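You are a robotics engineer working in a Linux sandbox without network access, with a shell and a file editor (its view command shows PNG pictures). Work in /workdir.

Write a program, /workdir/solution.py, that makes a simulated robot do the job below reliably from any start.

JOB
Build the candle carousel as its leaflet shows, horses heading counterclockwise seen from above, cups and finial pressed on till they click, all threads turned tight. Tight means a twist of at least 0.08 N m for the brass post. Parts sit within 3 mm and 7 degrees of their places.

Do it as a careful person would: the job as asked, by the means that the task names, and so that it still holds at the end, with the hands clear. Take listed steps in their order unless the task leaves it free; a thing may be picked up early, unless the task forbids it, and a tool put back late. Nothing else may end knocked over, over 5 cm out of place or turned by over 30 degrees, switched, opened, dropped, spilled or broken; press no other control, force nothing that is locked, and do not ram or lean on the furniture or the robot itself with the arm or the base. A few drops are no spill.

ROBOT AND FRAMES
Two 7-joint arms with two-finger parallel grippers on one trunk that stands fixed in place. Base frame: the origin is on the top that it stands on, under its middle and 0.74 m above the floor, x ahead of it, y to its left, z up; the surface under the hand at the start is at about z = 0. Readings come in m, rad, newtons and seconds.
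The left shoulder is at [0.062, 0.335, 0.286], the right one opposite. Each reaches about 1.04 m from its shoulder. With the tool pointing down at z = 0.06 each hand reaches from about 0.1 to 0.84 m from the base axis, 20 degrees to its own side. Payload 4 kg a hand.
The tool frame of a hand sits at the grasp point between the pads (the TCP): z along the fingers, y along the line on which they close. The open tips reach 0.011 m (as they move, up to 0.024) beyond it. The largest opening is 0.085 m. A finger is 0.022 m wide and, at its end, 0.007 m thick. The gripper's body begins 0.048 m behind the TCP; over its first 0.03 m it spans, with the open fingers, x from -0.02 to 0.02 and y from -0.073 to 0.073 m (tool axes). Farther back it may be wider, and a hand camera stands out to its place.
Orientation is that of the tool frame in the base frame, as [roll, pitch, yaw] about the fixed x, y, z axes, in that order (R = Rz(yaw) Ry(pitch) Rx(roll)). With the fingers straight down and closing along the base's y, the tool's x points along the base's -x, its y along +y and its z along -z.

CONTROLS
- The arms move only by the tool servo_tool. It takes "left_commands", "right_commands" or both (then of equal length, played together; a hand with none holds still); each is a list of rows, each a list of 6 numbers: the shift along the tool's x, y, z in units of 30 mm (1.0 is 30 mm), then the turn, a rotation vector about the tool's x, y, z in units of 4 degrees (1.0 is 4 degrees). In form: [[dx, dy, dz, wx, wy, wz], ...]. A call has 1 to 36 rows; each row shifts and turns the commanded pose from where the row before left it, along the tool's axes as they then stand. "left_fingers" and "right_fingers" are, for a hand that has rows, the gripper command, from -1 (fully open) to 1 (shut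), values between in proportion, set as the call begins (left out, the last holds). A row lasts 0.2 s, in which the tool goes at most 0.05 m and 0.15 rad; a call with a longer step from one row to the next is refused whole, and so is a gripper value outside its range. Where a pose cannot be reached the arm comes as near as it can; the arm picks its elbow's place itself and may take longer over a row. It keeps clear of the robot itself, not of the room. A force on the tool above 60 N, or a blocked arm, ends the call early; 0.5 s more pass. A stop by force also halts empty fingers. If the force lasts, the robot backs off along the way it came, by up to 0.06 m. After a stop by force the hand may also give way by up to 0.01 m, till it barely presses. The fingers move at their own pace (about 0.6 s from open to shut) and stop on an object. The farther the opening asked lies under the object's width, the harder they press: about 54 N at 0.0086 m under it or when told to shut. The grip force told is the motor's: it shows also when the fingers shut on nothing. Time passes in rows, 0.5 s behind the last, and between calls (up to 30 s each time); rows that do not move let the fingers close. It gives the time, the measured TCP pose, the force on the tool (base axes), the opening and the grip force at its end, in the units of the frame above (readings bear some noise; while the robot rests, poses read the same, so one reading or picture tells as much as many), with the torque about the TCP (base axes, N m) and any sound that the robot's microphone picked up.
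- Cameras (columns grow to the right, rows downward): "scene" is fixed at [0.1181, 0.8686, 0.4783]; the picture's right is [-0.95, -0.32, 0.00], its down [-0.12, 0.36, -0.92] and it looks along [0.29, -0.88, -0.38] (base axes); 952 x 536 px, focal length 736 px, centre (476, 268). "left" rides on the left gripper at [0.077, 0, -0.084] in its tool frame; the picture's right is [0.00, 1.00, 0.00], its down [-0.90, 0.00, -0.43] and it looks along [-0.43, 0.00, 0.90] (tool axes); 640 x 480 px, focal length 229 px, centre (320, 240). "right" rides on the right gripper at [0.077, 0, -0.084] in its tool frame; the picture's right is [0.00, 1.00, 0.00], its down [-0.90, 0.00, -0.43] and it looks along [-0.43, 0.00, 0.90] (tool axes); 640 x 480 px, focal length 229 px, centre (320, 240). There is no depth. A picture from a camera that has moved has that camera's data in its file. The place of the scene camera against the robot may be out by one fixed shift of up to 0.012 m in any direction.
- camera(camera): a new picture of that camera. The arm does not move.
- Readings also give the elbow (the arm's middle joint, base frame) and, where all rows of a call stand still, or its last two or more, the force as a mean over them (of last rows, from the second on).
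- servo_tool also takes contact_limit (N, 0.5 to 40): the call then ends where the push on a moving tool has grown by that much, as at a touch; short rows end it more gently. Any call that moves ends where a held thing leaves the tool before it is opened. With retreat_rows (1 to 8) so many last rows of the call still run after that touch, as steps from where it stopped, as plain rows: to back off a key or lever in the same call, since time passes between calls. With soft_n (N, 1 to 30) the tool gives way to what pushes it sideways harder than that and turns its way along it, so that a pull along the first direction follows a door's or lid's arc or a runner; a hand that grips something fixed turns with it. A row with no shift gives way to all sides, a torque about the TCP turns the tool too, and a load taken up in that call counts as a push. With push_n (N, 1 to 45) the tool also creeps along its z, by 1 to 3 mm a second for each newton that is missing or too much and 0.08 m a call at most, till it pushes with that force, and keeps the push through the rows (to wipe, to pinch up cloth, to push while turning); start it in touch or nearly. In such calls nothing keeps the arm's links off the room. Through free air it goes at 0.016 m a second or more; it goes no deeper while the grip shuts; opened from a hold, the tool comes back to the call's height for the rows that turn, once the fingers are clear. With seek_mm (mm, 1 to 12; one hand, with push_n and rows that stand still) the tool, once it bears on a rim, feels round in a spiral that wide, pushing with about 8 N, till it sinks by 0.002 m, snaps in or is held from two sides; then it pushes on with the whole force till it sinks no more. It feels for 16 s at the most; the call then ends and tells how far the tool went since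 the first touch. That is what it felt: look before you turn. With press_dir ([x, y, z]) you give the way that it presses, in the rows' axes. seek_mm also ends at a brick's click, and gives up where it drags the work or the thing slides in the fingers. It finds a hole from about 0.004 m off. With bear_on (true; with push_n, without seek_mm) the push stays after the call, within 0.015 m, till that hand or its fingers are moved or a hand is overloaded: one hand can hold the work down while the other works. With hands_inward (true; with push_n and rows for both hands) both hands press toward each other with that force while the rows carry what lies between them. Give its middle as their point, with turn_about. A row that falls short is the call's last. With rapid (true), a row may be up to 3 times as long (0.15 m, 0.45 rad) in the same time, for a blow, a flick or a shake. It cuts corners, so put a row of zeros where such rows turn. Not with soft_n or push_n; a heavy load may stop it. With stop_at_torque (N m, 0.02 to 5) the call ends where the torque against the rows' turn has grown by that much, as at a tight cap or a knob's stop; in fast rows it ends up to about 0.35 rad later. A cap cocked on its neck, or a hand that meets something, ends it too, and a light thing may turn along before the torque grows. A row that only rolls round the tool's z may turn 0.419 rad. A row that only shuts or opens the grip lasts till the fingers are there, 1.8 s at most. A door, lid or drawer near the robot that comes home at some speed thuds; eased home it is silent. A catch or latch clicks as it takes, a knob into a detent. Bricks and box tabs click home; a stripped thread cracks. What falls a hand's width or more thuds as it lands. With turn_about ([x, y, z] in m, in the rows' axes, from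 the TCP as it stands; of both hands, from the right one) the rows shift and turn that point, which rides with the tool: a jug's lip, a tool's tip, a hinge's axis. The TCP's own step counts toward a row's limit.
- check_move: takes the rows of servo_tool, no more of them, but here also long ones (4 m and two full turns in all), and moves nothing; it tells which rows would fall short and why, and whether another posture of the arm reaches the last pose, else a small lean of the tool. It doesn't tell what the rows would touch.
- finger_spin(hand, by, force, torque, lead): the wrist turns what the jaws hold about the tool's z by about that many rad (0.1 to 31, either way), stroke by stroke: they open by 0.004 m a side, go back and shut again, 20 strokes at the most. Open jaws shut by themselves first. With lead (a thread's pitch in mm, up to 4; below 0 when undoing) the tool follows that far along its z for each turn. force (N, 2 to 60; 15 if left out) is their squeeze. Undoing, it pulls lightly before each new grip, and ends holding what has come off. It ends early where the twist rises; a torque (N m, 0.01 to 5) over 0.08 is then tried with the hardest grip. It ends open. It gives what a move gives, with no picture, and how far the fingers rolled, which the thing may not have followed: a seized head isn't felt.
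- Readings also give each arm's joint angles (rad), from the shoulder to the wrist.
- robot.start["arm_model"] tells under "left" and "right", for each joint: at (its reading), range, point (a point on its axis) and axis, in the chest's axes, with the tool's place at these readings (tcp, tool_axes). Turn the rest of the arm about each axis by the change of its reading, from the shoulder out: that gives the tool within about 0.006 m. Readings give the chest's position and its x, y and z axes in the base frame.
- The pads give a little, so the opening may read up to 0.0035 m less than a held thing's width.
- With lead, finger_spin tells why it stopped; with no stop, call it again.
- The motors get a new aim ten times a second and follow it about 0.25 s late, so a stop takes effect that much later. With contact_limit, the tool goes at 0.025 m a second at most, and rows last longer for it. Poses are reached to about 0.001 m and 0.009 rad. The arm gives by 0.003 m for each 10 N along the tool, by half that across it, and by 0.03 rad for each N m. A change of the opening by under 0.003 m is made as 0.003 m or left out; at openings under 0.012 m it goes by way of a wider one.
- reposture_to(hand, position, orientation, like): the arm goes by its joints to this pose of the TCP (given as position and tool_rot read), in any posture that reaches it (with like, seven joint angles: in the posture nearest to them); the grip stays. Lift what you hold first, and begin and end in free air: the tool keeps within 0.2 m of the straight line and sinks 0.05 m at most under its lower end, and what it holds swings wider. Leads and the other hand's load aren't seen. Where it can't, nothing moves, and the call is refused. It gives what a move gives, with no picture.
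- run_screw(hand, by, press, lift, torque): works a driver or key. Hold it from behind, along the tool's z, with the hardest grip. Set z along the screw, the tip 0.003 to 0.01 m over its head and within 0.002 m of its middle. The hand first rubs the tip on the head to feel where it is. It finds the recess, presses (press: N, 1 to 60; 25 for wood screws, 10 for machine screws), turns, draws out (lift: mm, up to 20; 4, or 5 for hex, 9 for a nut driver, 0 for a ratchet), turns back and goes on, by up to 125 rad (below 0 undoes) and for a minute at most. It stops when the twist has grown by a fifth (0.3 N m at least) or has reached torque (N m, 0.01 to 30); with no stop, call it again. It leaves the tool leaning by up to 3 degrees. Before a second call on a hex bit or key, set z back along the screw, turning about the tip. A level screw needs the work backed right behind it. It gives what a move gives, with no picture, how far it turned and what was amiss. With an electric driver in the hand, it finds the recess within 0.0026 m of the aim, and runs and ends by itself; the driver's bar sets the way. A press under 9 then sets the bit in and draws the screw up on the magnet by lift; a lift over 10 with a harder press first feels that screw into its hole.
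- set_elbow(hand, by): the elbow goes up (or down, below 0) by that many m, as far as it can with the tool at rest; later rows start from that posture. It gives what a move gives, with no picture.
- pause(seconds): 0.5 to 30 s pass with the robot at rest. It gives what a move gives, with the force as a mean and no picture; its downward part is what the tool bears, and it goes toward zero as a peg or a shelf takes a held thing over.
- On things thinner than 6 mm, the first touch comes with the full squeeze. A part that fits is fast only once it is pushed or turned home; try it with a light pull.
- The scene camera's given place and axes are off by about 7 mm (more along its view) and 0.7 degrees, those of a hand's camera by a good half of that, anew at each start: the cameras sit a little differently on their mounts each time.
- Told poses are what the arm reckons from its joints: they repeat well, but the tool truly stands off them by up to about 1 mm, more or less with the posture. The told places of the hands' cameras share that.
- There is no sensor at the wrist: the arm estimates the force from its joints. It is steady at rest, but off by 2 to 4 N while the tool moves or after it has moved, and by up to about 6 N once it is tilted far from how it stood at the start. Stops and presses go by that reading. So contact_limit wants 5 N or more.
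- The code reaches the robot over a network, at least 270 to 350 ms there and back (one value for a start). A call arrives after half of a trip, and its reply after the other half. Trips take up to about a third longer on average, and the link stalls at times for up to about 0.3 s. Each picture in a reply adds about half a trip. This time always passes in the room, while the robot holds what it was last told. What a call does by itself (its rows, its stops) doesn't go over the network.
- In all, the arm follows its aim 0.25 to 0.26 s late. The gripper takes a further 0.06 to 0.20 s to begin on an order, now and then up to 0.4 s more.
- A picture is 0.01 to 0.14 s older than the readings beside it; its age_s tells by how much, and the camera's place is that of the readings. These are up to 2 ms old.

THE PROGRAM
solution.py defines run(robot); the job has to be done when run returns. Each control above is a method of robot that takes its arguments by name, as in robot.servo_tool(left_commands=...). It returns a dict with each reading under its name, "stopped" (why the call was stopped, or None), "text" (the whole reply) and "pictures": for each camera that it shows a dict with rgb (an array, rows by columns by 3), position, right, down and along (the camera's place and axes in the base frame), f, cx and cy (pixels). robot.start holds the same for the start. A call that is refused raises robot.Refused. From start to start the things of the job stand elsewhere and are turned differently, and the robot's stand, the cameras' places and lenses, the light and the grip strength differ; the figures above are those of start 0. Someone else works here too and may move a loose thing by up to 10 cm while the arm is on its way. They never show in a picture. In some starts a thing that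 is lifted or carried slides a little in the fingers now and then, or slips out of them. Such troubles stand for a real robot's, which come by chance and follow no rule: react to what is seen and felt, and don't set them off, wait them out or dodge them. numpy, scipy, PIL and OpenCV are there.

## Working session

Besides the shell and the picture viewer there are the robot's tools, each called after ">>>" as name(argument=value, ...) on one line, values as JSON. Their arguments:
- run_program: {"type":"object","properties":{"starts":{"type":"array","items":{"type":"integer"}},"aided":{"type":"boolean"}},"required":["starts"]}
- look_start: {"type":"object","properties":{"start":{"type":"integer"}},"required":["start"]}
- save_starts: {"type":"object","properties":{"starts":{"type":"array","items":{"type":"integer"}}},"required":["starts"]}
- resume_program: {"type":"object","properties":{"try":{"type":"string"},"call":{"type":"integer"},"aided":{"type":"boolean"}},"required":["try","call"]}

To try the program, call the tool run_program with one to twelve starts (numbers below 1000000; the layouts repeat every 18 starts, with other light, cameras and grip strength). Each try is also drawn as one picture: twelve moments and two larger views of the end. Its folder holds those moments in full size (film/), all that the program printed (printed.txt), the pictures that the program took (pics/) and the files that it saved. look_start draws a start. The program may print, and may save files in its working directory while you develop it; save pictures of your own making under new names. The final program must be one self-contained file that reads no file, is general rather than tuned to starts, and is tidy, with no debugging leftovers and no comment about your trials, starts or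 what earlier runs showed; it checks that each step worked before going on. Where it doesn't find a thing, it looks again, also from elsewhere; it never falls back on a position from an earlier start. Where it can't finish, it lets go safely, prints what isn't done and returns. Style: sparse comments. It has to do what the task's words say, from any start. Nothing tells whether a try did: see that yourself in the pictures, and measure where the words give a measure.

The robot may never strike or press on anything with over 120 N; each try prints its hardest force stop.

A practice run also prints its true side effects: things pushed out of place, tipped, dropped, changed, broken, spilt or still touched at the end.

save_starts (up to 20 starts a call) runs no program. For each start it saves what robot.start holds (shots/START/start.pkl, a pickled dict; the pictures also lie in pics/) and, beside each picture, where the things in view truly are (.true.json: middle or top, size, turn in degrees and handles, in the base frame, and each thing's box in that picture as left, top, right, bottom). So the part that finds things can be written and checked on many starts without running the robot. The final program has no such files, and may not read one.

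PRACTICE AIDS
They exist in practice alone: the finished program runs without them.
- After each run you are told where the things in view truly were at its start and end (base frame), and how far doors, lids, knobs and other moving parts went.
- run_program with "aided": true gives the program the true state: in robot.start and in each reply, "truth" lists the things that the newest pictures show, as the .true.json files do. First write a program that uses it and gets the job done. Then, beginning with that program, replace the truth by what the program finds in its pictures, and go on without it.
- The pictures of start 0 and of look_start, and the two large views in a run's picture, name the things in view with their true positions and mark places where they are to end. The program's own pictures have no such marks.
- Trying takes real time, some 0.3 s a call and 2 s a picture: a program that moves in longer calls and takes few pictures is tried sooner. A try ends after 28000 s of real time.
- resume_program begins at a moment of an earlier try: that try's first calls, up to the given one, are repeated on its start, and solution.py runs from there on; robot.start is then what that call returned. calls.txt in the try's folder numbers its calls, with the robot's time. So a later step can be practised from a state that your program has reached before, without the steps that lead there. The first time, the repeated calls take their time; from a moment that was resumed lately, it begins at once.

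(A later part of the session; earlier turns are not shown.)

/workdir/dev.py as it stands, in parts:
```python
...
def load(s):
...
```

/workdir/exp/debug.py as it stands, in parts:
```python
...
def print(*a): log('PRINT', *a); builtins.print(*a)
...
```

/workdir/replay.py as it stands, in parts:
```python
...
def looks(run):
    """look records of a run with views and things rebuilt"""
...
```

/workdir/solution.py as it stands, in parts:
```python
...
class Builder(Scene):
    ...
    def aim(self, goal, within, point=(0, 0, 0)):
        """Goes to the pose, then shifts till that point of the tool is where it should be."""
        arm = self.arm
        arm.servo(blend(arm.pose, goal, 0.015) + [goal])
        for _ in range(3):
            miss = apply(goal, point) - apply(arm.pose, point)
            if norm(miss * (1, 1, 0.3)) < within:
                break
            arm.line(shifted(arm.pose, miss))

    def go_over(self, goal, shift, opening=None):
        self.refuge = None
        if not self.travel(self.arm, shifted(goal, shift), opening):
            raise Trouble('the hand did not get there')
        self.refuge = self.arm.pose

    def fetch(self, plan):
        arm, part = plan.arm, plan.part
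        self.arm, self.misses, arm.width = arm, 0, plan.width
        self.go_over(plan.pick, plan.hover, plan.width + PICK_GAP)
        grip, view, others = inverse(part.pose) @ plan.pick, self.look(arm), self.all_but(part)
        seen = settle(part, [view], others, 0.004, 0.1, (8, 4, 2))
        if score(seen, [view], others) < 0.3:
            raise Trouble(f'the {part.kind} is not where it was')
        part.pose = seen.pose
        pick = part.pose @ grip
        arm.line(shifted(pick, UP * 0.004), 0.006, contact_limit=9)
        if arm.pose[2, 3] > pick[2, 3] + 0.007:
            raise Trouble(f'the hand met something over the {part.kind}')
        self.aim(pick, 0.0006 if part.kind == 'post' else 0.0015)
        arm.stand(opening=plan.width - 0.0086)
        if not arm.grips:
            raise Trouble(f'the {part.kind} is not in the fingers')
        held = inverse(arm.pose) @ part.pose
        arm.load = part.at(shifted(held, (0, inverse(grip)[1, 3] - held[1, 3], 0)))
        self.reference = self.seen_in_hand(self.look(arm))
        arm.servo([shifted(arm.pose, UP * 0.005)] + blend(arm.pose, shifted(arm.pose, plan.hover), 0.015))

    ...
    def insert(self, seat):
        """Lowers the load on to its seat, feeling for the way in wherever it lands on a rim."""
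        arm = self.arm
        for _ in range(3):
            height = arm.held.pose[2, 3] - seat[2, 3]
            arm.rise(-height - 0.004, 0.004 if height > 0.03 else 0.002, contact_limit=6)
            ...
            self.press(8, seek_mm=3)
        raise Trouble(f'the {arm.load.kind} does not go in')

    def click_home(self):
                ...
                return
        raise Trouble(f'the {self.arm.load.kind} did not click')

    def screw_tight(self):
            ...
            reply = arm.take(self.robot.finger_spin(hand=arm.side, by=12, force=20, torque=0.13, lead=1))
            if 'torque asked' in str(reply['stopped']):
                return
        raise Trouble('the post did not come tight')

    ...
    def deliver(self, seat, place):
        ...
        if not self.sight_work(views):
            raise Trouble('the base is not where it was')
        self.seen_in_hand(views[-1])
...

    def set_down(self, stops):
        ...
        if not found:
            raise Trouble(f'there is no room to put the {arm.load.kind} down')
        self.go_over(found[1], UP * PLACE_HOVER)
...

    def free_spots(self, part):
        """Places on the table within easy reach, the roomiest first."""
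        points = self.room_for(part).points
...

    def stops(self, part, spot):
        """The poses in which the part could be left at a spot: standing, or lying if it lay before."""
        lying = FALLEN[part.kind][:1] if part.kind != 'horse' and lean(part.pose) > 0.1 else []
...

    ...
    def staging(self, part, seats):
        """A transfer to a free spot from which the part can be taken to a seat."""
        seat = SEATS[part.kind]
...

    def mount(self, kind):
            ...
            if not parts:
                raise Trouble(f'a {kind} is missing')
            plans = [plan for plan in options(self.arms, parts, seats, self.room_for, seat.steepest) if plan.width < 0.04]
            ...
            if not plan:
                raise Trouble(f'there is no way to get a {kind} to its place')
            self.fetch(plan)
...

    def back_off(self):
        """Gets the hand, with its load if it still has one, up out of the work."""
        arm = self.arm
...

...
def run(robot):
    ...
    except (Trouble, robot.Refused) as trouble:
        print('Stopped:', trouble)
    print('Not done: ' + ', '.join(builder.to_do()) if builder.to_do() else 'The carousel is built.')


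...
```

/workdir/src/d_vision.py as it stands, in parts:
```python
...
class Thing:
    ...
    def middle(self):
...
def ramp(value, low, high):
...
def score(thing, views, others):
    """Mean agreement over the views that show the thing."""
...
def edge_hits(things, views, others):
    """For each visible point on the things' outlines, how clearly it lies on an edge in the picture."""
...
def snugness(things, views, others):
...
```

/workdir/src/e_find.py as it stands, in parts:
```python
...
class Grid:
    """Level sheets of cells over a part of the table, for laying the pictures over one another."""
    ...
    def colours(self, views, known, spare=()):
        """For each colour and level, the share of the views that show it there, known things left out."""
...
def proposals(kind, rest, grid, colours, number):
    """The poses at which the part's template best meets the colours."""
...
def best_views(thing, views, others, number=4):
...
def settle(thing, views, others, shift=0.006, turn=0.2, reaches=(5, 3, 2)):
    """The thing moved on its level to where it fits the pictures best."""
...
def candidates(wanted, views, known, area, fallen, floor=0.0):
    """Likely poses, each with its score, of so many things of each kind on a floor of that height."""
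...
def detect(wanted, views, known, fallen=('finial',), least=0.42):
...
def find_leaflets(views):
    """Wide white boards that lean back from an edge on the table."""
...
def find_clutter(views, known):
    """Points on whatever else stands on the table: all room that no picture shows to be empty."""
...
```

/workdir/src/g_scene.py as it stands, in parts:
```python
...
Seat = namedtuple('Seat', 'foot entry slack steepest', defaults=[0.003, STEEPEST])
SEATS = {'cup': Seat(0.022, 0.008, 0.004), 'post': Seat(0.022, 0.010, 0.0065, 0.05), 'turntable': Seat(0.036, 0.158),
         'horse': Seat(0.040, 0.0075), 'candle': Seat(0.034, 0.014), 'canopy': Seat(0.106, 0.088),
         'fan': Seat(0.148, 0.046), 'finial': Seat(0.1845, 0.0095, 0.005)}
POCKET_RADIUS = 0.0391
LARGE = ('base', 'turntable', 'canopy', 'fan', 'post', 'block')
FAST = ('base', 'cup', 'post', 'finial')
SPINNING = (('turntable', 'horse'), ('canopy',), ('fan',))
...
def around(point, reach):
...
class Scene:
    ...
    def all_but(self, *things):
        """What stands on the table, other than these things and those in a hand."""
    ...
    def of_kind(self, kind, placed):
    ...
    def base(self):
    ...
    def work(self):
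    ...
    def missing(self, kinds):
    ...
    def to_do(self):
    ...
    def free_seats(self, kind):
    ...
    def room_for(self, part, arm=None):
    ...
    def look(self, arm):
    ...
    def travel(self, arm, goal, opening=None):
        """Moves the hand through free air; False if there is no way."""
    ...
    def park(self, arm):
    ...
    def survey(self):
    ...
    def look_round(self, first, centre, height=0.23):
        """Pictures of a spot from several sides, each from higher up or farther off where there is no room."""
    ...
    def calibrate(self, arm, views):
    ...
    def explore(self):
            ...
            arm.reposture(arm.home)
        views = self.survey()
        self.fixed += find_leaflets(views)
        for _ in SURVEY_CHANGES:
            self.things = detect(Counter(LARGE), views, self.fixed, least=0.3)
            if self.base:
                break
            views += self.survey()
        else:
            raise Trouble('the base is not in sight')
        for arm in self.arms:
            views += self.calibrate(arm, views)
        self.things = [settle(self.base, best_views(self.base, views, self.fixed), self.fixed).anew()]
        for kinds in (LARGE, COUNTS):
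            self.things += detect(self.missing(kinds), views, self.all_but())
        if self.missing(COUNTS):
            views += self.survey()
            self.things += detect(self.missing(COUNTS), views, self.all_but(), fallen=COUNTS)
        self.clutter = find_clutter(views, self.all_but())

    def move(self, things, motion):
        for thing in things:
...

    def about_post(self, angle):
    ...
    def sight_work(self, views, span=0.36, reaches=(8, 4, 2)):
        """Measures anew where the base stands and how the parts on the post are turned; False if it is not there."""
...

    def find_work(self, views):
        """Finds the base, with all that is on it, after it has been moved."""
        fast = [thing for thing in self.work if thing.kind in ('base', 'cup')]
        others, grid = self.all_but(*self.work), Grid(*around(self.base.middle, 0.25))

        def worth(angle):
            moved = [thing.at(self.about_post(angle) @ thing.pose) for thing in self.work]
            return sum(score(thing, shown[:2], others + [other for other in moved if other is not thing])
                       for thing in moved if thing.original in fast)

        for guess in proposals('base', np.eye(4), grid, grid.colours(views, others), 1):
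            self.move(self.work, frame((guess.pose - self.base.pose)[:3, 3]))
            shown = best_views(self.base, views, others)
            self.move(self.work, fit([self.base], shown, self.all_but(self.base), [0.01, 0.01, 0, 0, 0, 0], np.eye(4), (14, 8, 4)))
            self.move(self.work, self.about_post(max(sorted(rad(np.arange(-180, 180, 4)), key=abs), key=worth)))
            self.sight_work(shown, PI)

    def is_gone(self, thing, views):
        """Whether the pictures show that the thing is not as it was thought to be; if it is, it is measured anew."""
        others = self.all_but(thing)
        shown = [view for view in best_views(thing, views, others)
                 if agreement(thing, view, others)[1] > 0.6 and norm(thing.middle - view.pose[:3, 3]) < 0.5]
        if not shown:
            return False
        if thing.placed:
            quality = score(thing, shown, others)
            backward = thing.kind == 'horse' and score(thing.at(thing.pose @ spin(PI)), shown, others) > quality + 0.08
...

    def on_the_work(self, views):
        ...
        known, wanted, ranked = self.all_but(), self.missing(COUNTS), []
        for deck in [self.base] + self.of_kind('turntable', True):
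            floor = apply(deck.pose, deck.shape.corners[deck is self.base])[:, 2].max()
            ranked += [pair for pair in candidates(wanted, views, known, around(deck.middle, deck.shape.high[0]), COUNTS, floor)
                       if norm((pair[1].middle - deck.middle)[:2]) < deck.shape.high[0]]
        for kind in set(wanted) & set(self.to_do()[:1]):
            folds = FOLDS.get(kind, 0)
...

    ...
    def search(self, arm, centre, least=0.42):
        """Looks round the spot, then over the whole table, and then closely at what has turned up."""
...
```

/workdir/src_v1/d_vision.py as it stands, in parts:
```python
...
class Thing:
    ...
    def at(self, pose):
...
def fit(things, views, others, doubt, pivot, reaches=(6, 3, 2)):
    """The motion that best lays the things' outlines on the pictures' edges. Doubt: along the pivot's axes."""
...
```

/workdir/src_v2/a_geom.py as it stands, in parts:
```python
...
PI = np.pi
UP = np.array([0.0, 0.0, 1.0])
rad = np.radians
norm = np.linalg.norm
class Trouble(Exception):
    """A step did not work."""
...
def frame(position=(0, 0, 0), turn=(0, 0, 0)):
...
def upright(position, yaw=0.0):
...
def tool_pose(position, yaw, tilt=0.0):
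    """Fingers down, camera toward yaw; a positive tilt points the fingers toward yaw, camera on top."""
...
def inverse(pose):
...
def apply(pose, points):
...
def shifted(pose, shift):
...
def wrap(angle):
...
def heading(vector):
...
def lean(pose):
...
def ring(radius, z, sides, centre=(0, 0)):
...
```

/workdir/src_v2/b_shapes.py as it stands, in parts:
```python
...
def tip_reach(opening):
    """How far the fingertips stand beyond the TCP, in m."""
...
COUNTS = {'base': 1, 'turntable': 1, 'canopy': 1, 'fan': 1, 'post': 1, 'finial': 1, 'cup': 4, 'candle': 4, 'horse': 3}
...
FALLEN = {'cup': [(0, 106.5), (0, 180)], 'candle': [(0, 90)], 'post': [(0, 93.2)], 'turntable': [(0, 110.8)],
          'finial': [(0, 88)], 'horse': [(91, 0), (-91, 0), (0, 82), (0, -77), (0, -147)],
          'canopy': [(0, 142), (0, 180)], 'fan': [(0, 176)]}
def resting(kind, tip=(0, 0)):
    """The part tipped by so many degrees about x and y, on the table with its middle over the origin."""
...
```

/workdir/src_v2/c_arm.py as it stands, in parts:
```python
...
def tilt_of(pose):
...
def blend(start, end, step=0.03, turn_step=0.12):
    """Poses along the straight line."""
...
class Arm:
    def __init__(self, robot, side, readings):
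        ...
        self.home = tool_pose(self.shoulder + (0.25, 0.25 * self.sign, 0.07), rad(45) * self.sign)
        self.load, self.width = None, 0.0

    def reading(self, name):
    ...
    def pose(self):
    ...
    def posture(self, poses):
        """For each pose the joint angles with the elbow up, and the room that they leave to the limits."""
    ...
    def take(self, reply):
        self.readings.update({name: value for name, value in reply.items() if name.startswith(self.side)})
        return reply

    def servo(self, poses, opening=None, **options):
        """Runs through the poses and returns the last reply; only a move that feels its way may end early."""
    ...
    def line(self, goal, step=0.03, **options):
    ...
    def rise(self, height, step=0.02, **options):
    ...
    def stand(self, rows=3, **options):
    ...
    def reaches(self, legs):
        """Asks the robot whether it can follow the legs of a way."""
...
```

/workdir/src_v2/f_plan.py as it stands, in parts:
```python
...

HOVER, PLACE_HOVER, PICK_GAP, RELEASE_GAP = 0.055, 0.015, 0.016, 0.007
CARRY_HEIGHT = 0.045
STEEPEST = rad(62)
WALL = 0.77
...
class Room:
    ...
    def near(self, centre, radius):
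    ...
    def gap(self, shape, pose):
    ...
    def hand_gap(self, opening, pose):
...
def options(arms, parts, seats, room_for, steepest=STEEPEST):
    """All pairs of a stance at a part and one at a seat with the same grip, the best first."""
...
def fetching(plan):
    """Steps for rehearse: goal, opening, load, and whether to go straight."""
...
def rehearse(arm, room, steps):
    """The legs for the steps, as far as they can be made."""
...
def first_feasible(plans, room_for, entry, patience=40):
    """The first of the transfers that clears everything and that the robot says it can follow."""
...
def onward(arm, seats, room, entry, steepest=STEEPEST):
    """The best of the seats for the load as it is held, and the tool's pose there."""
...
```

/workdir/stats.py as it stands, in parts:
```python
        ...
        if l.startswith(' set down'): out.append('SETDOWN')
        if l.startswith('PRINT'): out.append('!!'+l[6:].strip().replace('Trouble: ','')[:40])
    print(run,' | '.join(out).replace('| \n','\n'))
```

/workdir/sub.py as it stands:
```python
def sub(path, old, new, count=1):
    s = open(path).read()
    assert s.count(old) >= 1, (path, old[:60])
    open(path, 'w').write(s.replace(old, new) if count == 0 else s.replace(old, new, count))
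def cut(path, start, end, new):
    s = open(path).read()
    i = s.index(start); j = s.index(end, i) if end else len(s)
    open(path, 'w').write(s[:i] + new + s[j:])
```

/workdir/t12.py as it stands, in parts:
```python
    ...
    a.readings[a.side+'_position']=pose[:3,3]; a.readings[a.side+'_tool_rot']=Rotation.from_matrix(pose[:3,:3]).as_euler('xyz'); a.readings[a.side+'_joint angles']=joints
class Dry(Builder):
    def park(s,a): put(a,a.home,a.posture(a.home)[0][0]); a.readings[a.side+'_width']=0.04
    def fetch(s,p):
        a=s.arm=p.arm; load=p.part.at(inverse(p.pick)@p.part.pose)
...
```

```bash
cd /workdir && python - <<'EOF'
from sub import *
sub('src/g_scene.py', """        for deck in [self.base] + self.of_kind('turntable', True):
            floor = apply(deck.pose, deck.shape.corners[deck is self.base])[:, 2].max()
            ranked += [pair for pair in candidates(wanted, views, known, around(deck.middle, deck.shape.high[0]), COUNTS, floor)
                       if norm((pair[1].middle - deck.middle)[:2]) < deck.shape.high[0]]
""", """        for deck in [self.base] + self.of_kind('turntable', True):
            radius = deck.shape.high[0]
            on_deck = candidates(wanted, views, known, around(deck.middle, radius), COUNTS, DECK_HEIGHTS[deck.kind])
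            ranked += [(quality, thing) for quality, thing in on_deck if norm((thing.middle - deck.middle)[:2]) < radius]
""")
sub('src/g_scene.py', "POCKET_RADIUS = 0.0391\n", "POCKET_RADIUS = 0.0391\nDECK_HEIGHTS = {'base': 0.022, 'turntable': 0.047}\n")
sub('src/c_arm.py', "        self.load, self.width = None, 0.0\n", "        self.load, self.width, self.sounds = None, 0.0, ''\n")
sub('src/c_arm.py', """if name.startswith(self.side)})
""", """if name.startswith(self.side)})
        self.sounds += str(reply.get('heard', ''))
""")
EOF
cat > src/h_task.py <<'EOF'


# ---------------------------------------------------------------- building

MOST_TRIES = 16


class Builder(Scene):
    def __init__(self, robot):
        super().__init__(robot)
        self.arm, self.refuge, self.misses = self.arms[0], None, 0

    def aim(self, goal, within, point=(0, 0, 0)):
        """Goes to the pose, then shifts till that point of the tool is where it should be."""
        arm = self.arm
        arm.servo(blend(arm.pose, goal, 0.015) + [goal])
        for _ in range(3):
            miss = apply(goal, point) - apply(arm.pose, point)
            if norm(miss * (1, 1, 0.3)) < within:
                break
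            arm.line(shifted(arm.pose, miss))

    def go_over(self, goal, shift, opening=None):
        self.refuge = None
        if not self.travel(self.arm, shifted(goal, shift), opening):
            raise Trouble('the hand did not get there')
        self.refuge = self.arm.pose

    def come_down(self, plan):
        """Brings the open fingers round the part, as it is seen from just above."""
        arm, part = plan.arm, plan.part
        self.arm, arm.width = arm, plan.width
        self.go_over(plan.pick, plan.hover, plan.width + PICK_GAP)
        grip, view, others = inverse(part.pose) @ plan.pick, self.look(arm), self.all_but(part)
        seen = settle(part, [view], others, 0.004, 0.1, (8, 4, 2))
        if score(seen, [view], others) < 0.3:
            raise Trouble(f'the {part.kind} is not where it was')
        part.pose = seen.pose
        pick = part.pose @ grip
        arm.line(shifted(pick, UP * 0.004), 0.006, contact_limit=9)
        if arm.pose[2, 3] > pick[2, 3] + 0.007:
            raise Trouble(f'the hand met something over the {part.kind}')
        self.aim(pick, 0.0006 if part.kind == 'post' else 0.0015)
        return grip

    def fetch(self, plan):
        arm, part, grip = plan.arm, plan.part, self.come_down(plan)
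        arm.stand(opening=plan.width - SQUEEZE)
        if not arm.grips:
            raise Trouble(f'the {part.kind} is not in the fingers')
        held = inverse(arm.pose) @ part.pose
        arm.load, self.misses = part.at(shifted(held, (0, inverse(grip)[1, 3] - held[1, 3], 0))), 0
        self.reference = self.seen_in_hand(self.look(arm))
        arm.servo([shifted(arm.pose, UP * 0.005)] + blend(arm.pose, shifted(arm.pose, plan.hover), 0.015))

    def seen_in_hand(self, view):
        tool, part = self.arm.pose, self.arm.held
        doubt = [0.003, 0.0005, 0.003, 0, 0.06, 0]
        move = fit([part], [view], self.all_but(), doubt, tool @ frame((0, 0, 0.012)), (8, 4, 2))
        return inverse(tool) @ move @ part.pose

    def press(self, force, **options):
        return self.arm.stand(5, push_n=force, press_dir=(-self.arm.pose[2, :3]).tolist(), **options)

    def insert(self, seat):
        """Lowers the load on to its seat, feeling for the way in wherever it lands on a rim."""
        arm = self.arm
        arm.sounds = ''
        for _ in range(3):
            height = arm.held.pose[2, 3] - seat[2, 3]
            arm.rise(-height - 0.004, 0.004 if height > 0.03 else 0.002, contact_limit=6)
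            if arm.held.pose[2, 3] - seat[2, 3] < SEATS[arm.load.kind].slack or 'snap' in arm.sounds:
                return
            self.press(8, seek_mm=3)
        raise Trouble(f'the {arm.load.kind} does not go in')

    def click_home(self):
        for force in (25, 35, 45):
            if 'snap' not in self.arm.sounds:
                self.press(force)
        if 'snap' not in self.arm.sounds:
            raise Trouble(f'the {self.arm.load.kind} did not click')

    def screw_tight(self):
        arm = self.arm
        for _ in range(4):
            reply = arm.take(self.robot.finger_spin(hand=arm.side, by=12, force=20, torque=0.13, lead=1))
            if 'torque asked' in str(reply['stopped']):
                return
        raise Trouble('the post did not come tight')

    def release(self, pose, placed):
        arm, part = self.arm, self.arm.load.original
        part.pose, part.placed, arm.load = pose, placed, None
        arm.stand(opening=arm.width + RELEASE_GAP)
        arm.rise(HOVER, 0.012)

    def deliver(self, seat, place):
        arm, part = self.arm, self.arm.load.original
        kind, entry = part.kind, SEATS[part.kind].entry
        self.go_over(place, UP * (entry + PLACE_HOVER))
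        view = self.look(arm)
        self.seen_in_hand(view)
        if not self.sight_work([view]):
            if not self.sight_work(self.look_round(arm, self.base.middle) + [view]):
                raise Trouble('the base is not where it was')
            self.go_over(place, UP * (entry + PLACE_HOVER))
        seat = min(self.seats(kind), key=lambda pose: norm((pose - seat)[:2, 3]))
        if kind != 'horse':
            seat = upright(seat[:3, 3], heading(arm.held.pose[:3, 0]))
        self.aim(shifted(seat @ inverse(arm.load.pose), UP * (entry + 0.004)), 0.0006, arm.load.pose[:3, 3])
        self.insert(seat)
        if kind in ('cup', 'finial'):
            self.click_home()
        if kind == 'post':
            self.screw_tight()
        self.release(seat, True)
        view = self.look(arm)
        self.sight_work([view])
        if kind not in FAST and score(part, [view], self.all_but(part)) < 0.3:
            self.things.remove(part)
            raise Trouble(f'the {kind} is not to be seen in its place')

    def set_down(self, stops):
        arm = self.arm
        found = onward(arm, stops, self.room_for(None, arm), 0)
        if not found:
            raise Trouble(f'there is no room to put the {arm.load.kind} down')
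        self.go_over(found[1], UP * PLACE_HOVER)
        self.seen_in_hand(self.look(arm))
        arm.rise(-arm.held.bottom - 0.003, 0.002, contact_limit=5)
        self.release(shifted(arm.held.pose, -UP * arm.held.bottom), False)

    def free_spots(self, part):
        """Places on the table within easy reach, the roomiest first."""
        points = self.room_for(part).points
        spots = np.array(list(itertools.product(np.arange(0.16, 0.5, 0.02), np.arange(-0.5, 0.7, 0.02))))
        room = np.minimum(cdist(spots, points[points[:, 2] < 0.15, :2]).min(1) - part.shape.radius, 0.06)
        reach = cdist(spots, [arm.shoulder[:2] for arm in self.arms])
        charge = 0.02 * (ramp(reach, 0.62, 0.8) + ramp(reach, 0.3, 0.15)).sum(1) - room
        order = np.argsort(charge + 0.02 * norm(spots - part.middle[:2], axis=1))
        chosen = []
        for spot in spots[order][room[order] > 0.01]:
            if all(norm(spot - other) > 0.09 for other in chosen):
                chosen.append(spot)
        return chosen[:6]

    def stops(self, part, spot):
        """The poses in which the part could be left at a spot: standing, or lying if it lay before."""
        lying = FALLEN[part.kind][:1] if part.kind != 'horse' and lean(part.pose) > 0.1 else []
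        return [upright((*spot, 0), yaw) @ resting(part.kind, tip) for tip in [(0, 0)] + lying
                for yaw in rad(np.arange(0, 360, 30 if part.kind == 'horse' or any(tip) else 360))]

    def put_aside(self):
        part = self.arm.load.original
        self.set_down([stop for spot in self.free_spots(part) for stop in self.stops(part, spot)])

    def transfers(self, parts, seats):
        """The ways to bring one of the parts to a seat without setting it down, the best first."""
        kind = parts[0].kind
        plans = options(self.arms, parts, seats, self.room_for, SEATS[kind].steepest)
        return [plan for plan in plans if kind != 'horse' or plan.width < 0.02]

    def staging(self, part, seats):
        """A transfer to a free spot from which the part can be taken to a seat."""
        for spot in self.free_spots(part):
            stops = self.stops(part, spot)
            there = options(self.arms, [part], stops, self.room_for)
            on = there and self.transfers([part.at(stop) for stop in stops], seats)
            both = [([plan for plan in there if plan.seat is stop], [plan for plan in on if plan.part.pose is stop])
                    for stop in stops]
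            for first, second in sorted(filter(all, both), key=lambda pair: pair[0][0].charge + pair[1][0].charge)[:4]:
                plan = (first_feasible(second, self.room_for, SEATS[part.kind].entry, 6)
                        and first_feasible(first, self.room_for, 0, 10))
                if plan:
                    return plan
        return None

    def turn_turntable(self, horses):
        """Turns a free pocket to where one of the horses can be brought to it; False if that does not help."""
        turntable, = self.of_kind('turntable', True)
        riding = [turntable] + self.of_kind('horse', True)
        for angle in rad([60, -60, 120, -120, 180]):
            self.move(riding, self.about_post(angle))
            seats = self.free_seats('horse')
            helps = (first_feasible(self.transfers(horses, seats), self.room_for, SEATS['horse'].entry, 10)
                     or any(self.staging(horse, seats) for horse in horses))
            self.move(riding, self.about_post(-angle))
            plan = helps and pinch_from_above(self.arms, turntable, self.room_for)
            if plan:
                self.come_down(plan)
                self.arm.take(self.robot.finger_spin(hand=self.arm.side, by=-angle, force=5))
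                self.arm.rise(HOVER, 0.012)
                self.move(riding, self.about_post(angle))
                self.search(self.arm, self.base.middle)
                return True
        return False

    def drag(self, part):
        """Draws a part that leaves no room for the fingers into the open, with their tips on top of it."""
        found = dragging(self.arms, part, self.room_for)
        if not found:
            return False
        self.arm, touch, shift = found
        self.arm.width = 0.0
        self.go_over(touch, UP * 0.02, 0.0)
        self.arm.rise(-0.025, 0.003, contact_limit=5)
        self.arm.servo(blend(self.arm.pose, shifted(self.arm.pose, shift), 0.005), push_n=6)
        self.arm.rise(HOVER, 0.012)
        self.things.remove(part)
        self.search(self.arm, part.middle + shift)
        return True

    def mount(self, kind):
        """Brings one part to its seat, or a step nearer to that."""
        seat, seats, rehearsed = SEATS[kind], self.free_seats(kind), None
        if not self.arm.load:
            parts = self.of_kind(kind, False)
            if not parts:
                raise Trouble(f'a {kind} is missing')
            direct = first_feasible(self.transfers(parts, seats), self.room_for, seat.entry)
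            plan = direct or next(filter(None, (self.staging(part, seats) for part in parts)), None)
            if not plan:
                if kind == 'horse' and self.turn_turntable(parts) or any(map(self.drag, parts)):
                    return
                raise Trouble(f'there is no way to get a {kind} to its place')
            self.fetch(plan)
            if not direct:
                return self.set_down([plan.seat])
            rehearsed = plan.seat, plan.place
        found = self.misses < 3 and onward(self.arm, seats, self.room_for(None, self.arm), seat.entry, seat.steepest)
        if not (found or rehearsed):
            return self.put_aside()
        self.deliver(*(found or rehearsed))
        if kind in ('horse', 'finial') and kind not in self.to_do():
            self.search(self.arm, self.base.middle)

    def back_off(self):
        """Gets the hand, with its load if it still has one, up out of the work."""
        arm = self.arm
        if arm.load:
            part, arm.load = arm.load, None
            arm.stand(opening=arm.width - SQUEEZE)
            if arm.grips:
                arm.load = part
            else:
                self.things.remove(part.original)
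        if self.refuge is not None and arm.pose[2, 3] < self.refuge[2, 3] - 0.005:
            if not arm.load:
                arm.stand(opening=max(arm.opening, arm.width + RELEASE_GAP))
            arm.rise(0.012, 0.004)
            arm.line(shifted(self.refuge, UP * 0.005), 0.01)
        self.refuge = None

    def build(self):
        tries, upset = Counter(), False
        while self.to_do() and tries[len(self.work)] < MOST_TRIES:
            tries[len(self.work)] += 1
            try:
                if upset:
                    spot = self.arm.pose[:3, 3]
                    self.back_off()
                    self.search(self.arm, self.base.middle if self.arm.load else spot, 0.42 if self.misses < 3 else 0.3)
                    upset = False
                else:
                    self.mount(self.to_do()[0])
                    self.park(self.arm)
            except (Trouble, self.robot.Refused) as trouble:
                print('Trouble:', trouble)
                upset, self.misses = True, self.misses + 1

    def stand_down(self):
        self.back_off()
        if self.arm.load:
            self.put_aside()
        self.park(self.arm)


def run(robot):
    builder = Builder(robot)
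    try:
        builder.explore()
        builder.build()
        builder.stand_down()
    except (Trouble, robot.Refused) as trouble:
        print('Stopped:', trouble)
    print('Not done: ' + ', '.join(builder.to_do()) if builder.to_do() else 'The carousel is built.')
EOF
python - <<'EOF'
from sub import *
sub('/workdir/src/f_plan.py', "HOVER, PLACE_HOVER, PICK_GAP, RELEASE_GAP = 0.055, 0.015, 0.016, 0.007\nCARRY_HEIGHT = 0.045\n", "HOVER, PLACE_HOVER, CARRY_HEIGHT = 0.055, 0.015, 0.045\nPICK_GAP, RELEASE_GAP, SQUEEZE = 0.016, 0.007, 0.0086\n")
open('/workdir/src/f_plan.py','a').write('''

def pinch_from_above(arms, part, room_for):
    """A way to take hold of an upright part where it stands, with the fingers straight down."""
    for plan in options(arms, [part], [part.pose], room_for, 0.05):
        plan = plan._replace(hover=UP * HOVER)
        legs = tilt_of(plan.pick) < 0.05 and rehearse(plan.arm, room_for(part, plan.arm), fetching(plan)[:2])
        if legs and len(legs) == 2 and plan.arm.reaches(legs):
            return plan
    return None


def dragging(arms, part, room_for):
    """An arm, its pose with the shut fingertips on top of the part, and a shift that takes the part into the open."""
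    room, points = room_for(part).near(part.middle, 0.42), part.points
    top = points[np.argmax(points[:, 2] - 0.7 * norm((points - part.middle)[:, :2], axis=1))] + UP * tip_reach(0)

    def freedom(shift):
        return sum(room.gap(part.shape, shifted(part.pose, shift * share))[0] for share in (0.2, 0.5, 1))

    for shift in sorted(ring(0.045, 0, 16), key=freedom, reverse=True)[:4]:
        touches = [tool_pose(top, yaw) for yaw in rad(np.arange(0, 360, 30))]
        for touch, arm in itertools.product(sorted(touches, key=lambda pose: -room.hand_gap(0, pose)), arms):
            steps = [(shifted(touch, UP * 0.02), 0, None, False), (touch, 0, None, True), (shifted(touch, shift), 0, None, True)]
            legs = arm.posture(touch)[1][0] > 0 and rehearse(arm, room_for(part, arm), steps)
            if legs and len(legs) == 3 and arm.reaches(legs):
                return arm, touch, shift
    return None
''')
EOF
cat dev.py build.sh; grep -n "twist\|spin\|torque" runs/020_start27/log.txt | head
```

```text
import glob,pickle,os,sys,time
for f in sorted(glob.glob('/workdir/src/*.py')): exec(compile(open(f).read(),f,'exec'))
TRUTH=pickle.load(open('/workdir/truth.pkl','rb'))
def shots(s):
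    L=pickle.load(open(glob.glob(f'/workdir/runs/00[789]_start{s}/shots.pkl')[0] if isinstance(s,int) else s,'rb'))
    for e in L: e['rgb']=cv2.imdecode(e['png'],1)
    return L
def grid(ims,cols):
    h=max(i.shape[0] for i in ims); w=max(i.shape[1] for i in ims)
    M=np.zeros((-(-len(ims)//cols)*h,cols*w,3),np.uint8)
    for k,i in enumerate(ims): r,c=divmod(k,cols); M[r*h:r*h+i.shape[0],c*w:c*w+i.shape[1]]=i
    return M
def save(ims,cols,name='a'): cv2.imwrite(f'/workdir/v/{name}.png',grid(ims,cols)[:,:,::-1])
MOUNT=np.eye(4); MOUNT[:3,:3]=np.array([[0,1,0],[-0.9028,0,-0.43],[-0.43,0,0.9028]]).T; MOUNT[:3,3]=[0.077,0,-0.084]
KIND={'carousel base':'base','carousel turntable':'turntable','carousel horse':'horse','striped canopy':'canopy','wooden fan':'fan','short red candle':'candle','brass post':'post','yellow finial':'finial','candle cup':'cup'}
def true_pose(t):
    k=KIND[t['name']]; c=np.array(t['centre']); yaw=rad(t['yaw'])
    if t['tilt']<5: return upright((c[0],c[1],c[2]-t['size'][2]/2),yaw)
    return None
def load(s):
    L=shots(s); lens={}
    for side in('left','right'):
        ms=[inverse(e['tool'])@camera_pose(e) for e in L if e['side']==side]
        if ms: lens[side]=Lens(frame(np.mean([m[:3,3] for m in ms],0),np.mean([rotvec(m) for m in ms],0)))
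    for e in L: e['view']=View(e,lens[e['side']],e['opening'])
    return L,lens
def overlay(view,things,focus,others=(),zoom=None,size=300,reach=2,gamma=0.75):
    px=view.project(apply(focus.pose,focus.shape.all_corners)); c=(px.min(0)+px.max(0))/2; h=max((px.max(0)-px.min(0)).max()*0.62,16) if zoom is None else zoom
    k=size/2/h; A=np.array([[k,0,size/2-k*c[0]],[0,k,size/2-k*c[1]]])
    im=cv2.warpAffine((255*np.clip(view.rgb/255,0,1)**gamma).astype(np.uint8),A,(size,size),flags=cv2.INTER_CUBIC)
    for t in things:
        _,p,n,col=outline(t,view,[o for o in others if o is not t])
        for q in p: cv2.circle(im,tuple(np.round((A@np.r_[q,1])*16).astype(int)),12,(0,255,255),-1,cv2.LINE_AA,4)
    return im
def calibrated(s):
    cal={**pickle.load(open('/workdir/cal0.pkl','rb')),**pickle.load(open('/workdir/cal1.pkl','rb'))}
    L,lens=load(s)
    for k in lens: lens[k].offset=cal[s,k][0]
    return L,lens
FIXED=[Thing('mast',np.eye(4),MAST)]+[Thing('ped',frame((0.06,y,0)),PEDESTAL) for y in(0.33,-0.33)]
def report(s,found):
    out=[]; used=set()
    for t in found:
        c=[(norm(np.array(u['centre'][:2])-t.middle[:2]),i,u) for i,u in enumerate(TRUTH[s]) if KIND.get(u['name'])==t.kind]
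        d,i,u=min(c,key=lambda v:v[0]) if c else (9,-1,None)
        if d<0.01:
            used.add(i); e=''
            if t.kind in('horse','turntable','base'): f=FOLDS[t.kind]; e='/%.0f'%(np.degrees(wrap((heading(t.pose[:3,0])-rad(u['yaw']))*f))/f)
            out.append(f"{t.kind[:3]} {d*1000:.1f}{e} q{getattr(t,'quality',0):.2f}")
        else: out.append(f"?{t.kind} {np.round(t.pose[:2,3],3)} {np.degrees(heading(t.pose[:3,0])):.0f} q{getattr(t,'quality',0):.2f}")
    print(s,' | '.join(out),'MISSING',[(u['name'],u['centre']) for i,u in enumerate(TRUTH[s]) if i not in used and u['name'] in KIND],flush=True)
#!/bin/bash
cd /workdir
cat src/*.py "$@" > solution.py
python3 -c "import ast;ast.parse(open('solution.py').read())"
222:  #173 finge by=12 force=20 torque=0.13 lead=1 t498 [333.5 -29.7 163.9] F [-0.  1. -0.] w18.3  {'fingers rolled': 12.008, 'strokes': 6}
223:  #174 finge by=12 force=20 torque=0.13 lead=1 t538 [331.8 -29.  162.3] F [ 0. -0.  1.] w18.3 the twist at the wrist rose to the torque asked for {'fingers rolled': 6.44, 'strokes': 5}
```

```bash
cd /workdir && export OMP_NUM_THREADS=1 OPENBLAS_NUM_THREADS=1 && python - <<'EOF'
from sub import *
cut('src/g_scene.py', "        views = self.survey()\n        self.fixed += find_leaflets", "    def move(self", """        views = self.survey()
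        self.fixed += find_leaflets(views)
        self.things = detect(Counter(LARGE), views, self.fixed, least=0.3)
        if not self.base:
            views += self.survey() + self.survey()
            self.things = detect(Counter(LARGE), views, self.fixed, least=0.3)
        if self.base:
            for arm in self.arms:
                views += self.calibrate(arm, views)
        self.things = []
        for kinds in (LARGE, COUNTS):
            self.things += detect(self.missing(kinds), views, self.all_but())
        if self.missing(COUNTS):
            views += self.survey()
            self.things += detect(self.missing(COUNTS), views, self.all_but(), fallen=COUNTS)
        if not self.base:
            raise Trouble('the base is not in sight')
        self.clutter = find_clutter(views, self.all_but())

""")
EOF
cat > t13.py <<'EOF'
# offline: sight_work from the hover view alone / after release
from replay import *
class S(Scene):
    def __init__(s,e,things,load): s.fixed=e['fixed']; s.things=things; s.arms=[type('A',(),{'load':load})]
for run in sys.argv[1:]:
    L=looks(run); out=[]
    for n,e in L.items():
        if e['caller']!='deliver' or not e['file']: continue
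        v,things=build(e); sc=S(e,things,v.load); t0=time.time()
        tr=[t for t in e['truth'] if t['name']=='carousel base']
        before=sc.base.pose.copy(); sc.move(sc.work,frame((0.001,-0.001,0)))
        ok=sc.sight_work([v]); fast=[t for t in sc.work if t.kind in FAST]
        h=edge_hits(fast,[v],sc.all_but(*fast))
        d=(sc.base.pose[:2,3]-tr[0]['centre'][:2])*1000 if tr else np.zeros(2)
        tt=[t for t in e['truth'] if t['name']=='carousel turntable']; my=sc.of_kind('turntable',True)
        y='/%.0f'%(np.degrees(wrap(3*(heading(my[0].pose[:3,0])-rad(tt[0]['yaw'])))/3)) if tt and my else ''
        out.append('%s %.2f(%d) %.1f,%.1f%s %.1fs'%(v.load.kind[:3] if v.load else '-',h.mean(),len(h),*d,y,time.time()-t0))
    print(run,' | '.join(out),flush=True)
EOF
(python t13.py 020_start27 020_start23 &  python t12.py 0 1 4 6; wait)
```

```text
020_start27 cup 0.77(165) -0.3,0.2 0.1s | - 0.85(254) -0.7,-0.2 0.1s | cup 0.79(164) 0.7,-0.5 0.1s | - 0.89(234) 0.9,-0.3 0.1s | cup 0.88(382) -0.6,0.5 0.1s | - 0.87(437) -0.2,0.8 0.1s | cup 0.70(416) -0.4,1.1 0.1s | - 0.73(465) -0.1,0.7 0.2s | pos 0.87(406) 0.2,0.8 0.2s | - 0.88(502) -0.5,0.2 0.2s | tur 0.83(194) 0.2,0.2 0.2s | - 0.87(367) 0.3,-0.2/-0 0.6s | hor 0.73(478) -1.1,0.0/-1 0.9s | - 0.79(460) -1.0,0.2/1 0.7s | hor 0.88(438) -0.7,-0.2/0 0.8s | - 0.87(355) -0.7,-0.0/0 0.9s | hor 0.88(444) 0.6,-0.3/-0 1.0s | - 0.92(433) 0.3,-0.2/-0 1.2s | can 0.82(452) -0.4,0.4/-0 1.3s | - 0.81(510) -0.3,0.5/-0 1.2s | can 0.86(395) 0.1,-0.2/-0 1.4s | - 0.84(475) 0.1,-0.2/0 1.2s | can 0.91(466) -0.9,0.0/-1 1.3s | - 0.87(529) -0.9,0.0/-1 1.2s | can 0.76(246) -0.6,-0.3/0 1.2s | - 0.79(334) -0.7,-0.5/0 1.0s | can 0.88(245) -0.5,0.3/0 0.7s | - 0.88(317) -0.7,0.0/-2 1.6s | fan 0.83(167) -0.0,-0.4/-1 1.7s | - 0.84(207) 0.2,-0.4/-1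 2.3s | fin 0.81(96) -0.3,0.1/-1 2.2s | - 0.84(124) -1.2,0.2/-1 2.0s
020_start23 cup 0.68(231) -0.3,0.6 0.1s | - 0.74(308) -0.4,0.7 0.1s | cup 0.80(310) -1.1,1.0 0.1s | - 0.81(375) -1.1,0.6 0.1s | cup 0.81(376) -0.1,0.9 0.1s | - 0.83(441) -0.6,1.0 0.2s | cup 0.79(417) -1.3,1.1 0.2s | - 0.80(493) -1.2,1.1 0.2s | pos 0.86(411) -0.8,0.5 0.2s | - 0.82(524) -0.0,1.1 0.2s | tur 0.83(249) 0.7,1.0 0.2s | - 0.77(423) 0.4,0.8/0 0.7s | hor 0.85(359) 0.6,1.9/-0 1.0s | - 0.80(350) 0.4,1.4/-0 0.7s | hor 0.82(361) 2.2,0.2/1 0.7s | - 0.84(405) 1.0,0.3/-0 0.8s | hor 0.91(452) 0.5,0.3/-0 1.0s | - 0.88(360) 0.8,0.3/0 1.2s | can 0.79(382) -0.7,1.0/0 1.4s | - 0.87(449) -0.9,1.5/0 1.3s | can 0.76(325) 0.9,0.9/0 1.1s | - 0.75(325) 1.1,0.9/0 1.0s | can 0.87(436) 1.1,1.5/0 1.3s | - 0.87(473) 1.0,1.5/1 1.1s | can 0.82(354) -1.1,1.0/0 1.2s | - 0.80(454) -1.2,0.8/1 1.1s | can 0.84(243) -0.3,0.7/-0 0.7s | - 0.84(318) -0.5,1.0/-2 1.6s | fan 0.83(179) 1.1,1.1/-2 1.6s | - 0.87(232) 1.2,0.4/-4 2.2s | fin 0.86(123) 1.2,-1.0/-3 2.1s | fin 0.04(127) -56.7,42.9/10 2.2s | fin 0.84(121) 0.9,-1.3/-4 2.0s | fin 0.79(188) 0.1,1.0/-4 2.1s | fin 0.03(233) -47.0,45.0/9 2.1s | fin 0.77(190) -0.1,0.7/-4 2.0sTraceback (most recent call last):
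  File "/workdir/t12.py", line 45, in <module>
    b=dry(s); t0=time.time(); play(b)
                              ~~~~^^^
  File "/workdir/t12.py", line 38, in play
    try: b.mount(kind)
         ~~~~~~~^^^^^^
  File "/workdir/src/h_task.py", line 236, in mount
    self.search(self.arm, self.base.middle)
    ~~~~~~~~~~~^^^^^^^^^^^^^^^^^^^^^^^^^^^^
  File "/workdir/src/g_scene.py", line 266, in search
    found = self.review(self.look_round(arm, centre), around(centre, 0.3), least)
                        ~~~~~~~~~~~~~~~^^^^^^^^^^^^^
  File "/workdir/src/g_scene.py", line 122, in look_round
    views += self.tour(arm, [side[0] for side in sides if side])
             ~~~~~~~~~^^^^^^^^^^^^^^^^^^^^^^^^^^^^^^^^^^^^^^^^^^
  File "/workdir/src/g_scene.py", line 101, in tour
    if arm.posture(pose)[1][0] > 0 and self.travel(arm, pose, None if arm.load else 0.085)]
                                       ~~~~~~~~~~~^^^^^^^^^^^^^^^^^^^^^^^^^^^^^^^^^^^^^^^^
  File "/workdir/src/g_scene.py", line 89, in travel
    arm.servo(path + path[-1:], opening)
    ~~~~~~~~~^^^^^^^^^^^^^^^^^^^^^^^^^^^
  File "/workdir/src/c_arm.py", line 153, in servo
    reply = self.take(self.robot.servo_tool(**{f'{self.side}_commands': rows}, **options))
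                      ^^^^^^^^^^^^^^^^^^^^^
AttributeError: 'Fake' object has no attribute 'servo_tool'
```

```bash
cd /workdir && export OMP_NUM_THREADS=1 OPENBLAS_NUM_THREADS=1 && python - <<'EOF'
from sub import *
sub('t12.py', "class Dry(Builder):\n", "class Dry(Builder):\n    def search(s,*a): pass\n")
cut('src/g_scene.py', "    def find_work(self", "    def is_gone(self", '''    def find_work(self, views):
        """Finds the base, with all that is on it, after it has been moved."""
        work, others, grid = self.work, self.all_but(*self.work), Grid(*around(self.base.middle, 0.25))
        shown = best_views(self.base, views, others, 6)

        def moved(motion):
            return [thing.at(motion @ thing.pose) for thing in work]

        def rim_fit(motion):
            things = moved(motion)
            base = things.pop(work.index(self.base))
            motion = fit([base], shown, others + things, [0.01, 0.01, 0, 0, 0, 0], np.eye(4), (14, 8, 4)) @ motion
            return snugness([self.base.at(motion @ self.base.pose)], shown, others + things), motion

        def worth(angle):
            things = moved(self.about_post(angle))
            return sum(score(thing, shown[:2], others + [other for other in things if other is not thing])
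                       for thing in things if thing.kind in ('base', 'cup'))

        guesses = [self.base] + proposals('base', np.eye(4), grid, grid.colours(views, others), 5)
        fits = [rim_fit(frame((guess.pose - self.base.pose)[:3, 3])) for guess in guesses]
        self.move(work, max(fits, key=lambda pair: pair[0])[1])
        self.move(work, self.about_post(max(sorted(rad(np.arange(-180, 180, 4)), key=abs), key=worth)))
        self.sight_work(shown, PI)

''')
EOF
cat > t14.py <<'EOF'
# offline: find_work after a pretended move of the base
from replay import *
class S(Scene):
    def __init__(s,e,things,load): s.fixed=e['fixed']; s.things=things; s.arms=[type('A',(),{'load':load})]; s.clutter=np.zeros((0,3))
def groups(L):
    G=[]; 
    for n,e in L.items():
        if e['caller']=='<listcomp>' or e['caller']=='tour':
            if G and n-G[-1][-1]<4 and L[G[-1][-1]]['load'].__class__==e['load'].__class__: G[-1].append(n)
            else: G.append([n])
    return G
if __name__=='__main__':
  rng=np.random.default_rng(0)
  for run in sys.argv[1:]:
    L=looks(run)
    for g in groups(L):
        if not 2<len(g)<9 or not any(p for _,_,p in L[g[0]]['things']): continue
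        V=[build(L[n]) for n in g]; views=[v for v,_ in V]; things=V[0][1]
        tr=[t for n in g for t in L[n]['truth'] if t['name']=='carousel base']
        if not tr: continue
        sc=S(L[g[0]],things,views[0].load); right=sc.base.pose.copy()
        if norm(right[:2,3]-tr[0]['centre'][:2])>.005: continue
        for k in range(2):
            a=rng.uniform(0,7); m=upright(sc.base.middle+(0.09*np.cos(a),0.09*np.sin(a),0),rng.uniform(-.5,.5))@frame(-sc.base.middle)
            sc.move(sc.work,m); t0=time.time(); sc.find_work(views)
            d=sc.base.pose@inverse(right)
            tt=[t for t in L[g[0]]['truth'] if t['name']=='carousel turntable']; my=sc.of_kind('turntable',True)
            y='/%.0f'%(np.degrees(wrap(3*(heading(my[0].pose[:3,0])-rad(tt[0]['yaw'])))/3)) if tt and my else ''
            print(run,g,len(sc.work),np.round((sc.base.pose-right)[:2,3]*1000,1),'%.1f'%np.degrees(heading(d[:3,0])),y,'%.0fs'%(time.time()-t0),flush=True)
            sc.move(sc.work,right@inverse(sc.base.pose))
EOF
(python t14.py 020_start23 020_start19 020_start22 019_start2 | head -30 &  python t12.py 0 1 4 6; wait)
```

```text
0 t47 cup l0>0|cup l0>0|cup l0>0|cup l10>10|pos l0>0|tur l0>0|hor r30>30|hor r-30>-30|hor l-40>-40|can l0>0(12s)|can r0>0(9s)|can l0>0|can l0>0|can l0>0|fan r0>0|fin r-38>50
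1 t45 cup r0>0|cup l0>0|cup r0>0|cup l0>0|pos l0>0|tur r20>20|hor l-30>-30|hor r40>40|hor l-40>-40|can l0>0(10s)|can r0>0|can l0>0|can r0>0|can l0>0|fan l0>0|fin l2 STAGE[0.45 0.02]2|fin l-48>40
4 t48 cup r0>0|cup l0>0|cup r20>20(10s)|cup r20S>20|pos l0>0|tur l10>10|hor l-30>-30|hor l-30>-30|hor l-40>-40|can l0>0(9s)|can r10>10|can r-20S>-20|can l-40>-40|can l0>0|fan l0>0|fin l38S>-50
6 t47 cup l0>0|cup l0>0|cup r0>0|cup r0>0|pos l0>0|tur l10>10|hor r30>30|hor r40>40|hor r-30>-30|can l0>0(10s)|can r0>0|can l-10>-10|can r-10>-10|can l0>0|fan l0>0|fin r22 STAGE[0.45 0.02]22|fin r-48>40
020_start23 [175, 177, 179, 181] 5 [ 0.3 -0.7] -89.7  7s
020_start23 [175, 177, 179, 181] 5 [ 0.3 -0.7] -179.7  6s
020_start23 [421, 424, 426, 428] 16 [0.1 1.3] -0.3 /-4 22s
020_start23 [421, 424, 426, 428] 16 [0.1 1.3] 89.7 /-34 23s
020_start23 [448, 450, 452, 455] 16 [0.2 1.7] 90.0 /-34 23s
020_start23 [448, 450, 452, 455] 16 [0.2 1.7] 179.9 /56 23s
020_start23 [478, 480, 482, 484] 16 [-0.  -0.3] -89.3 /27 22s
020_start23 [478, 480, 482, 484] 16 [-0.1 -0.2] -89.6 /26 22s
020_start19 [228, 230, 232, 234] 8 [-0.5  2. ] -0.6 /1 10s
020_start19 [228, 230, 232, 234] 8 [-0.5  2. ] -0.6 /1 10s
020_start19 [312, 314, 316, 318] 9 [-0.3  0.5] 89.9 /-28 12s
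020_start19 [312, 314, 316, 318] 9 [ -1.6 -90. ] 8.4 /10 4s
020_start19 [322, 324, 326, 328, 330, 332, 334, 336] 9 [0.3 0.2] -89.7 /-1 15s
020_start19 [322, 324, 326, 328, 330, 332, 334, 336] 9 [0.2 0.2] -179.6 /-0 14s
020_start19 [360, 362, 364, 366] 9 [-0.3 -0.1] -0.1 /-0 13s
020_start19 [360, 362, 364, 366] 9 [-0.3 -0.1] 89.9 /-0 13s
020_start19 [390, 392, 394, 396, 398, 400, 402, 404] 9 [ 0.4 -0.9] 0.2 /-1 8s
020_start19 [390, 392, 394, 396, 398, 400, 402, 404] 9 [ 0.4 -0.7] 90.2 /-1 15s
020_start19 [408, 410, 412, 414] 9 [ 0.3 -0.2] -89.8 /-0 12s
020_start19 [408, 410, 412, 414] 9 [ 0.3 -0.2] -179.8 /-0 12s
020_start19 [418, 420, 422, 424, 426, 428, 430, 432] 9 [-0.7  0.4] -90.2 /-1 14s
020_start19 [418, 420, 422, 424, 426, 428, 430, 432] 9 [-0.7  0.4] -90.2 /-1 14s
020_start19 [456, 458, 460, 462] 9 [0.1 0.2] -0.0 /-0 13s
020_start19 [456, 458, 460, 462] 9 [0.1 0.2] -0.0 /-0 14s
020_start19 [506, 508, 510, 512] 9 [-0.2 -0.6] -0.1 /-0 13s
020_start19 [506, 508, 510, 512] 9 [ 0.3 -0.8] -90.1 /-0 11s
020_start19 [516, 518, 520, 522, 524, 526, 528, 530] 9 [0.  0.6] -89.9 /-0 14s
020_start19 [516, 518, 520, 522, 524, 526, 528, 530] 9 [0.1 0.5] -179.8 /-1 16s
020_start22 [259, 261, 263, 265] 8 [0.1 0.4] 90.0 /-1 12s
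020_start22 [259, 261, 263, 265] 8 [0.1 0.4] 90.0 /0 13sTraceback (most recent call last):
  File "/workdir/t14.py", line 29, in <module>
    print(run,g,len(sc.work),np.round((sc.base.pose-right)[:2,3]*1000,1),'%.1f'%np.degrees(heading(d[:3,0])),y,'%.0fs'%(time.time()-t0),flush=True)
    ~~~~~^^^^^^^^^^^^^^^^^^^^^^^^^^^^^^^^^^^^^^^^^^^^^^^^^^^^^^^^^^^^^^^^^^^^^^^^^^^^^^^^^^^^^^^^^^^^^^^^^^^^^^^^^^^^^^^^^^^^^^^^^^^^^^^^^^^^^^^^^^
BrokenPipeError: [Errno 32] Broken pipe
Exception ignored on flushing sys.stdout:
BrokenPipeError: [Errno 32] Broken pipe
```

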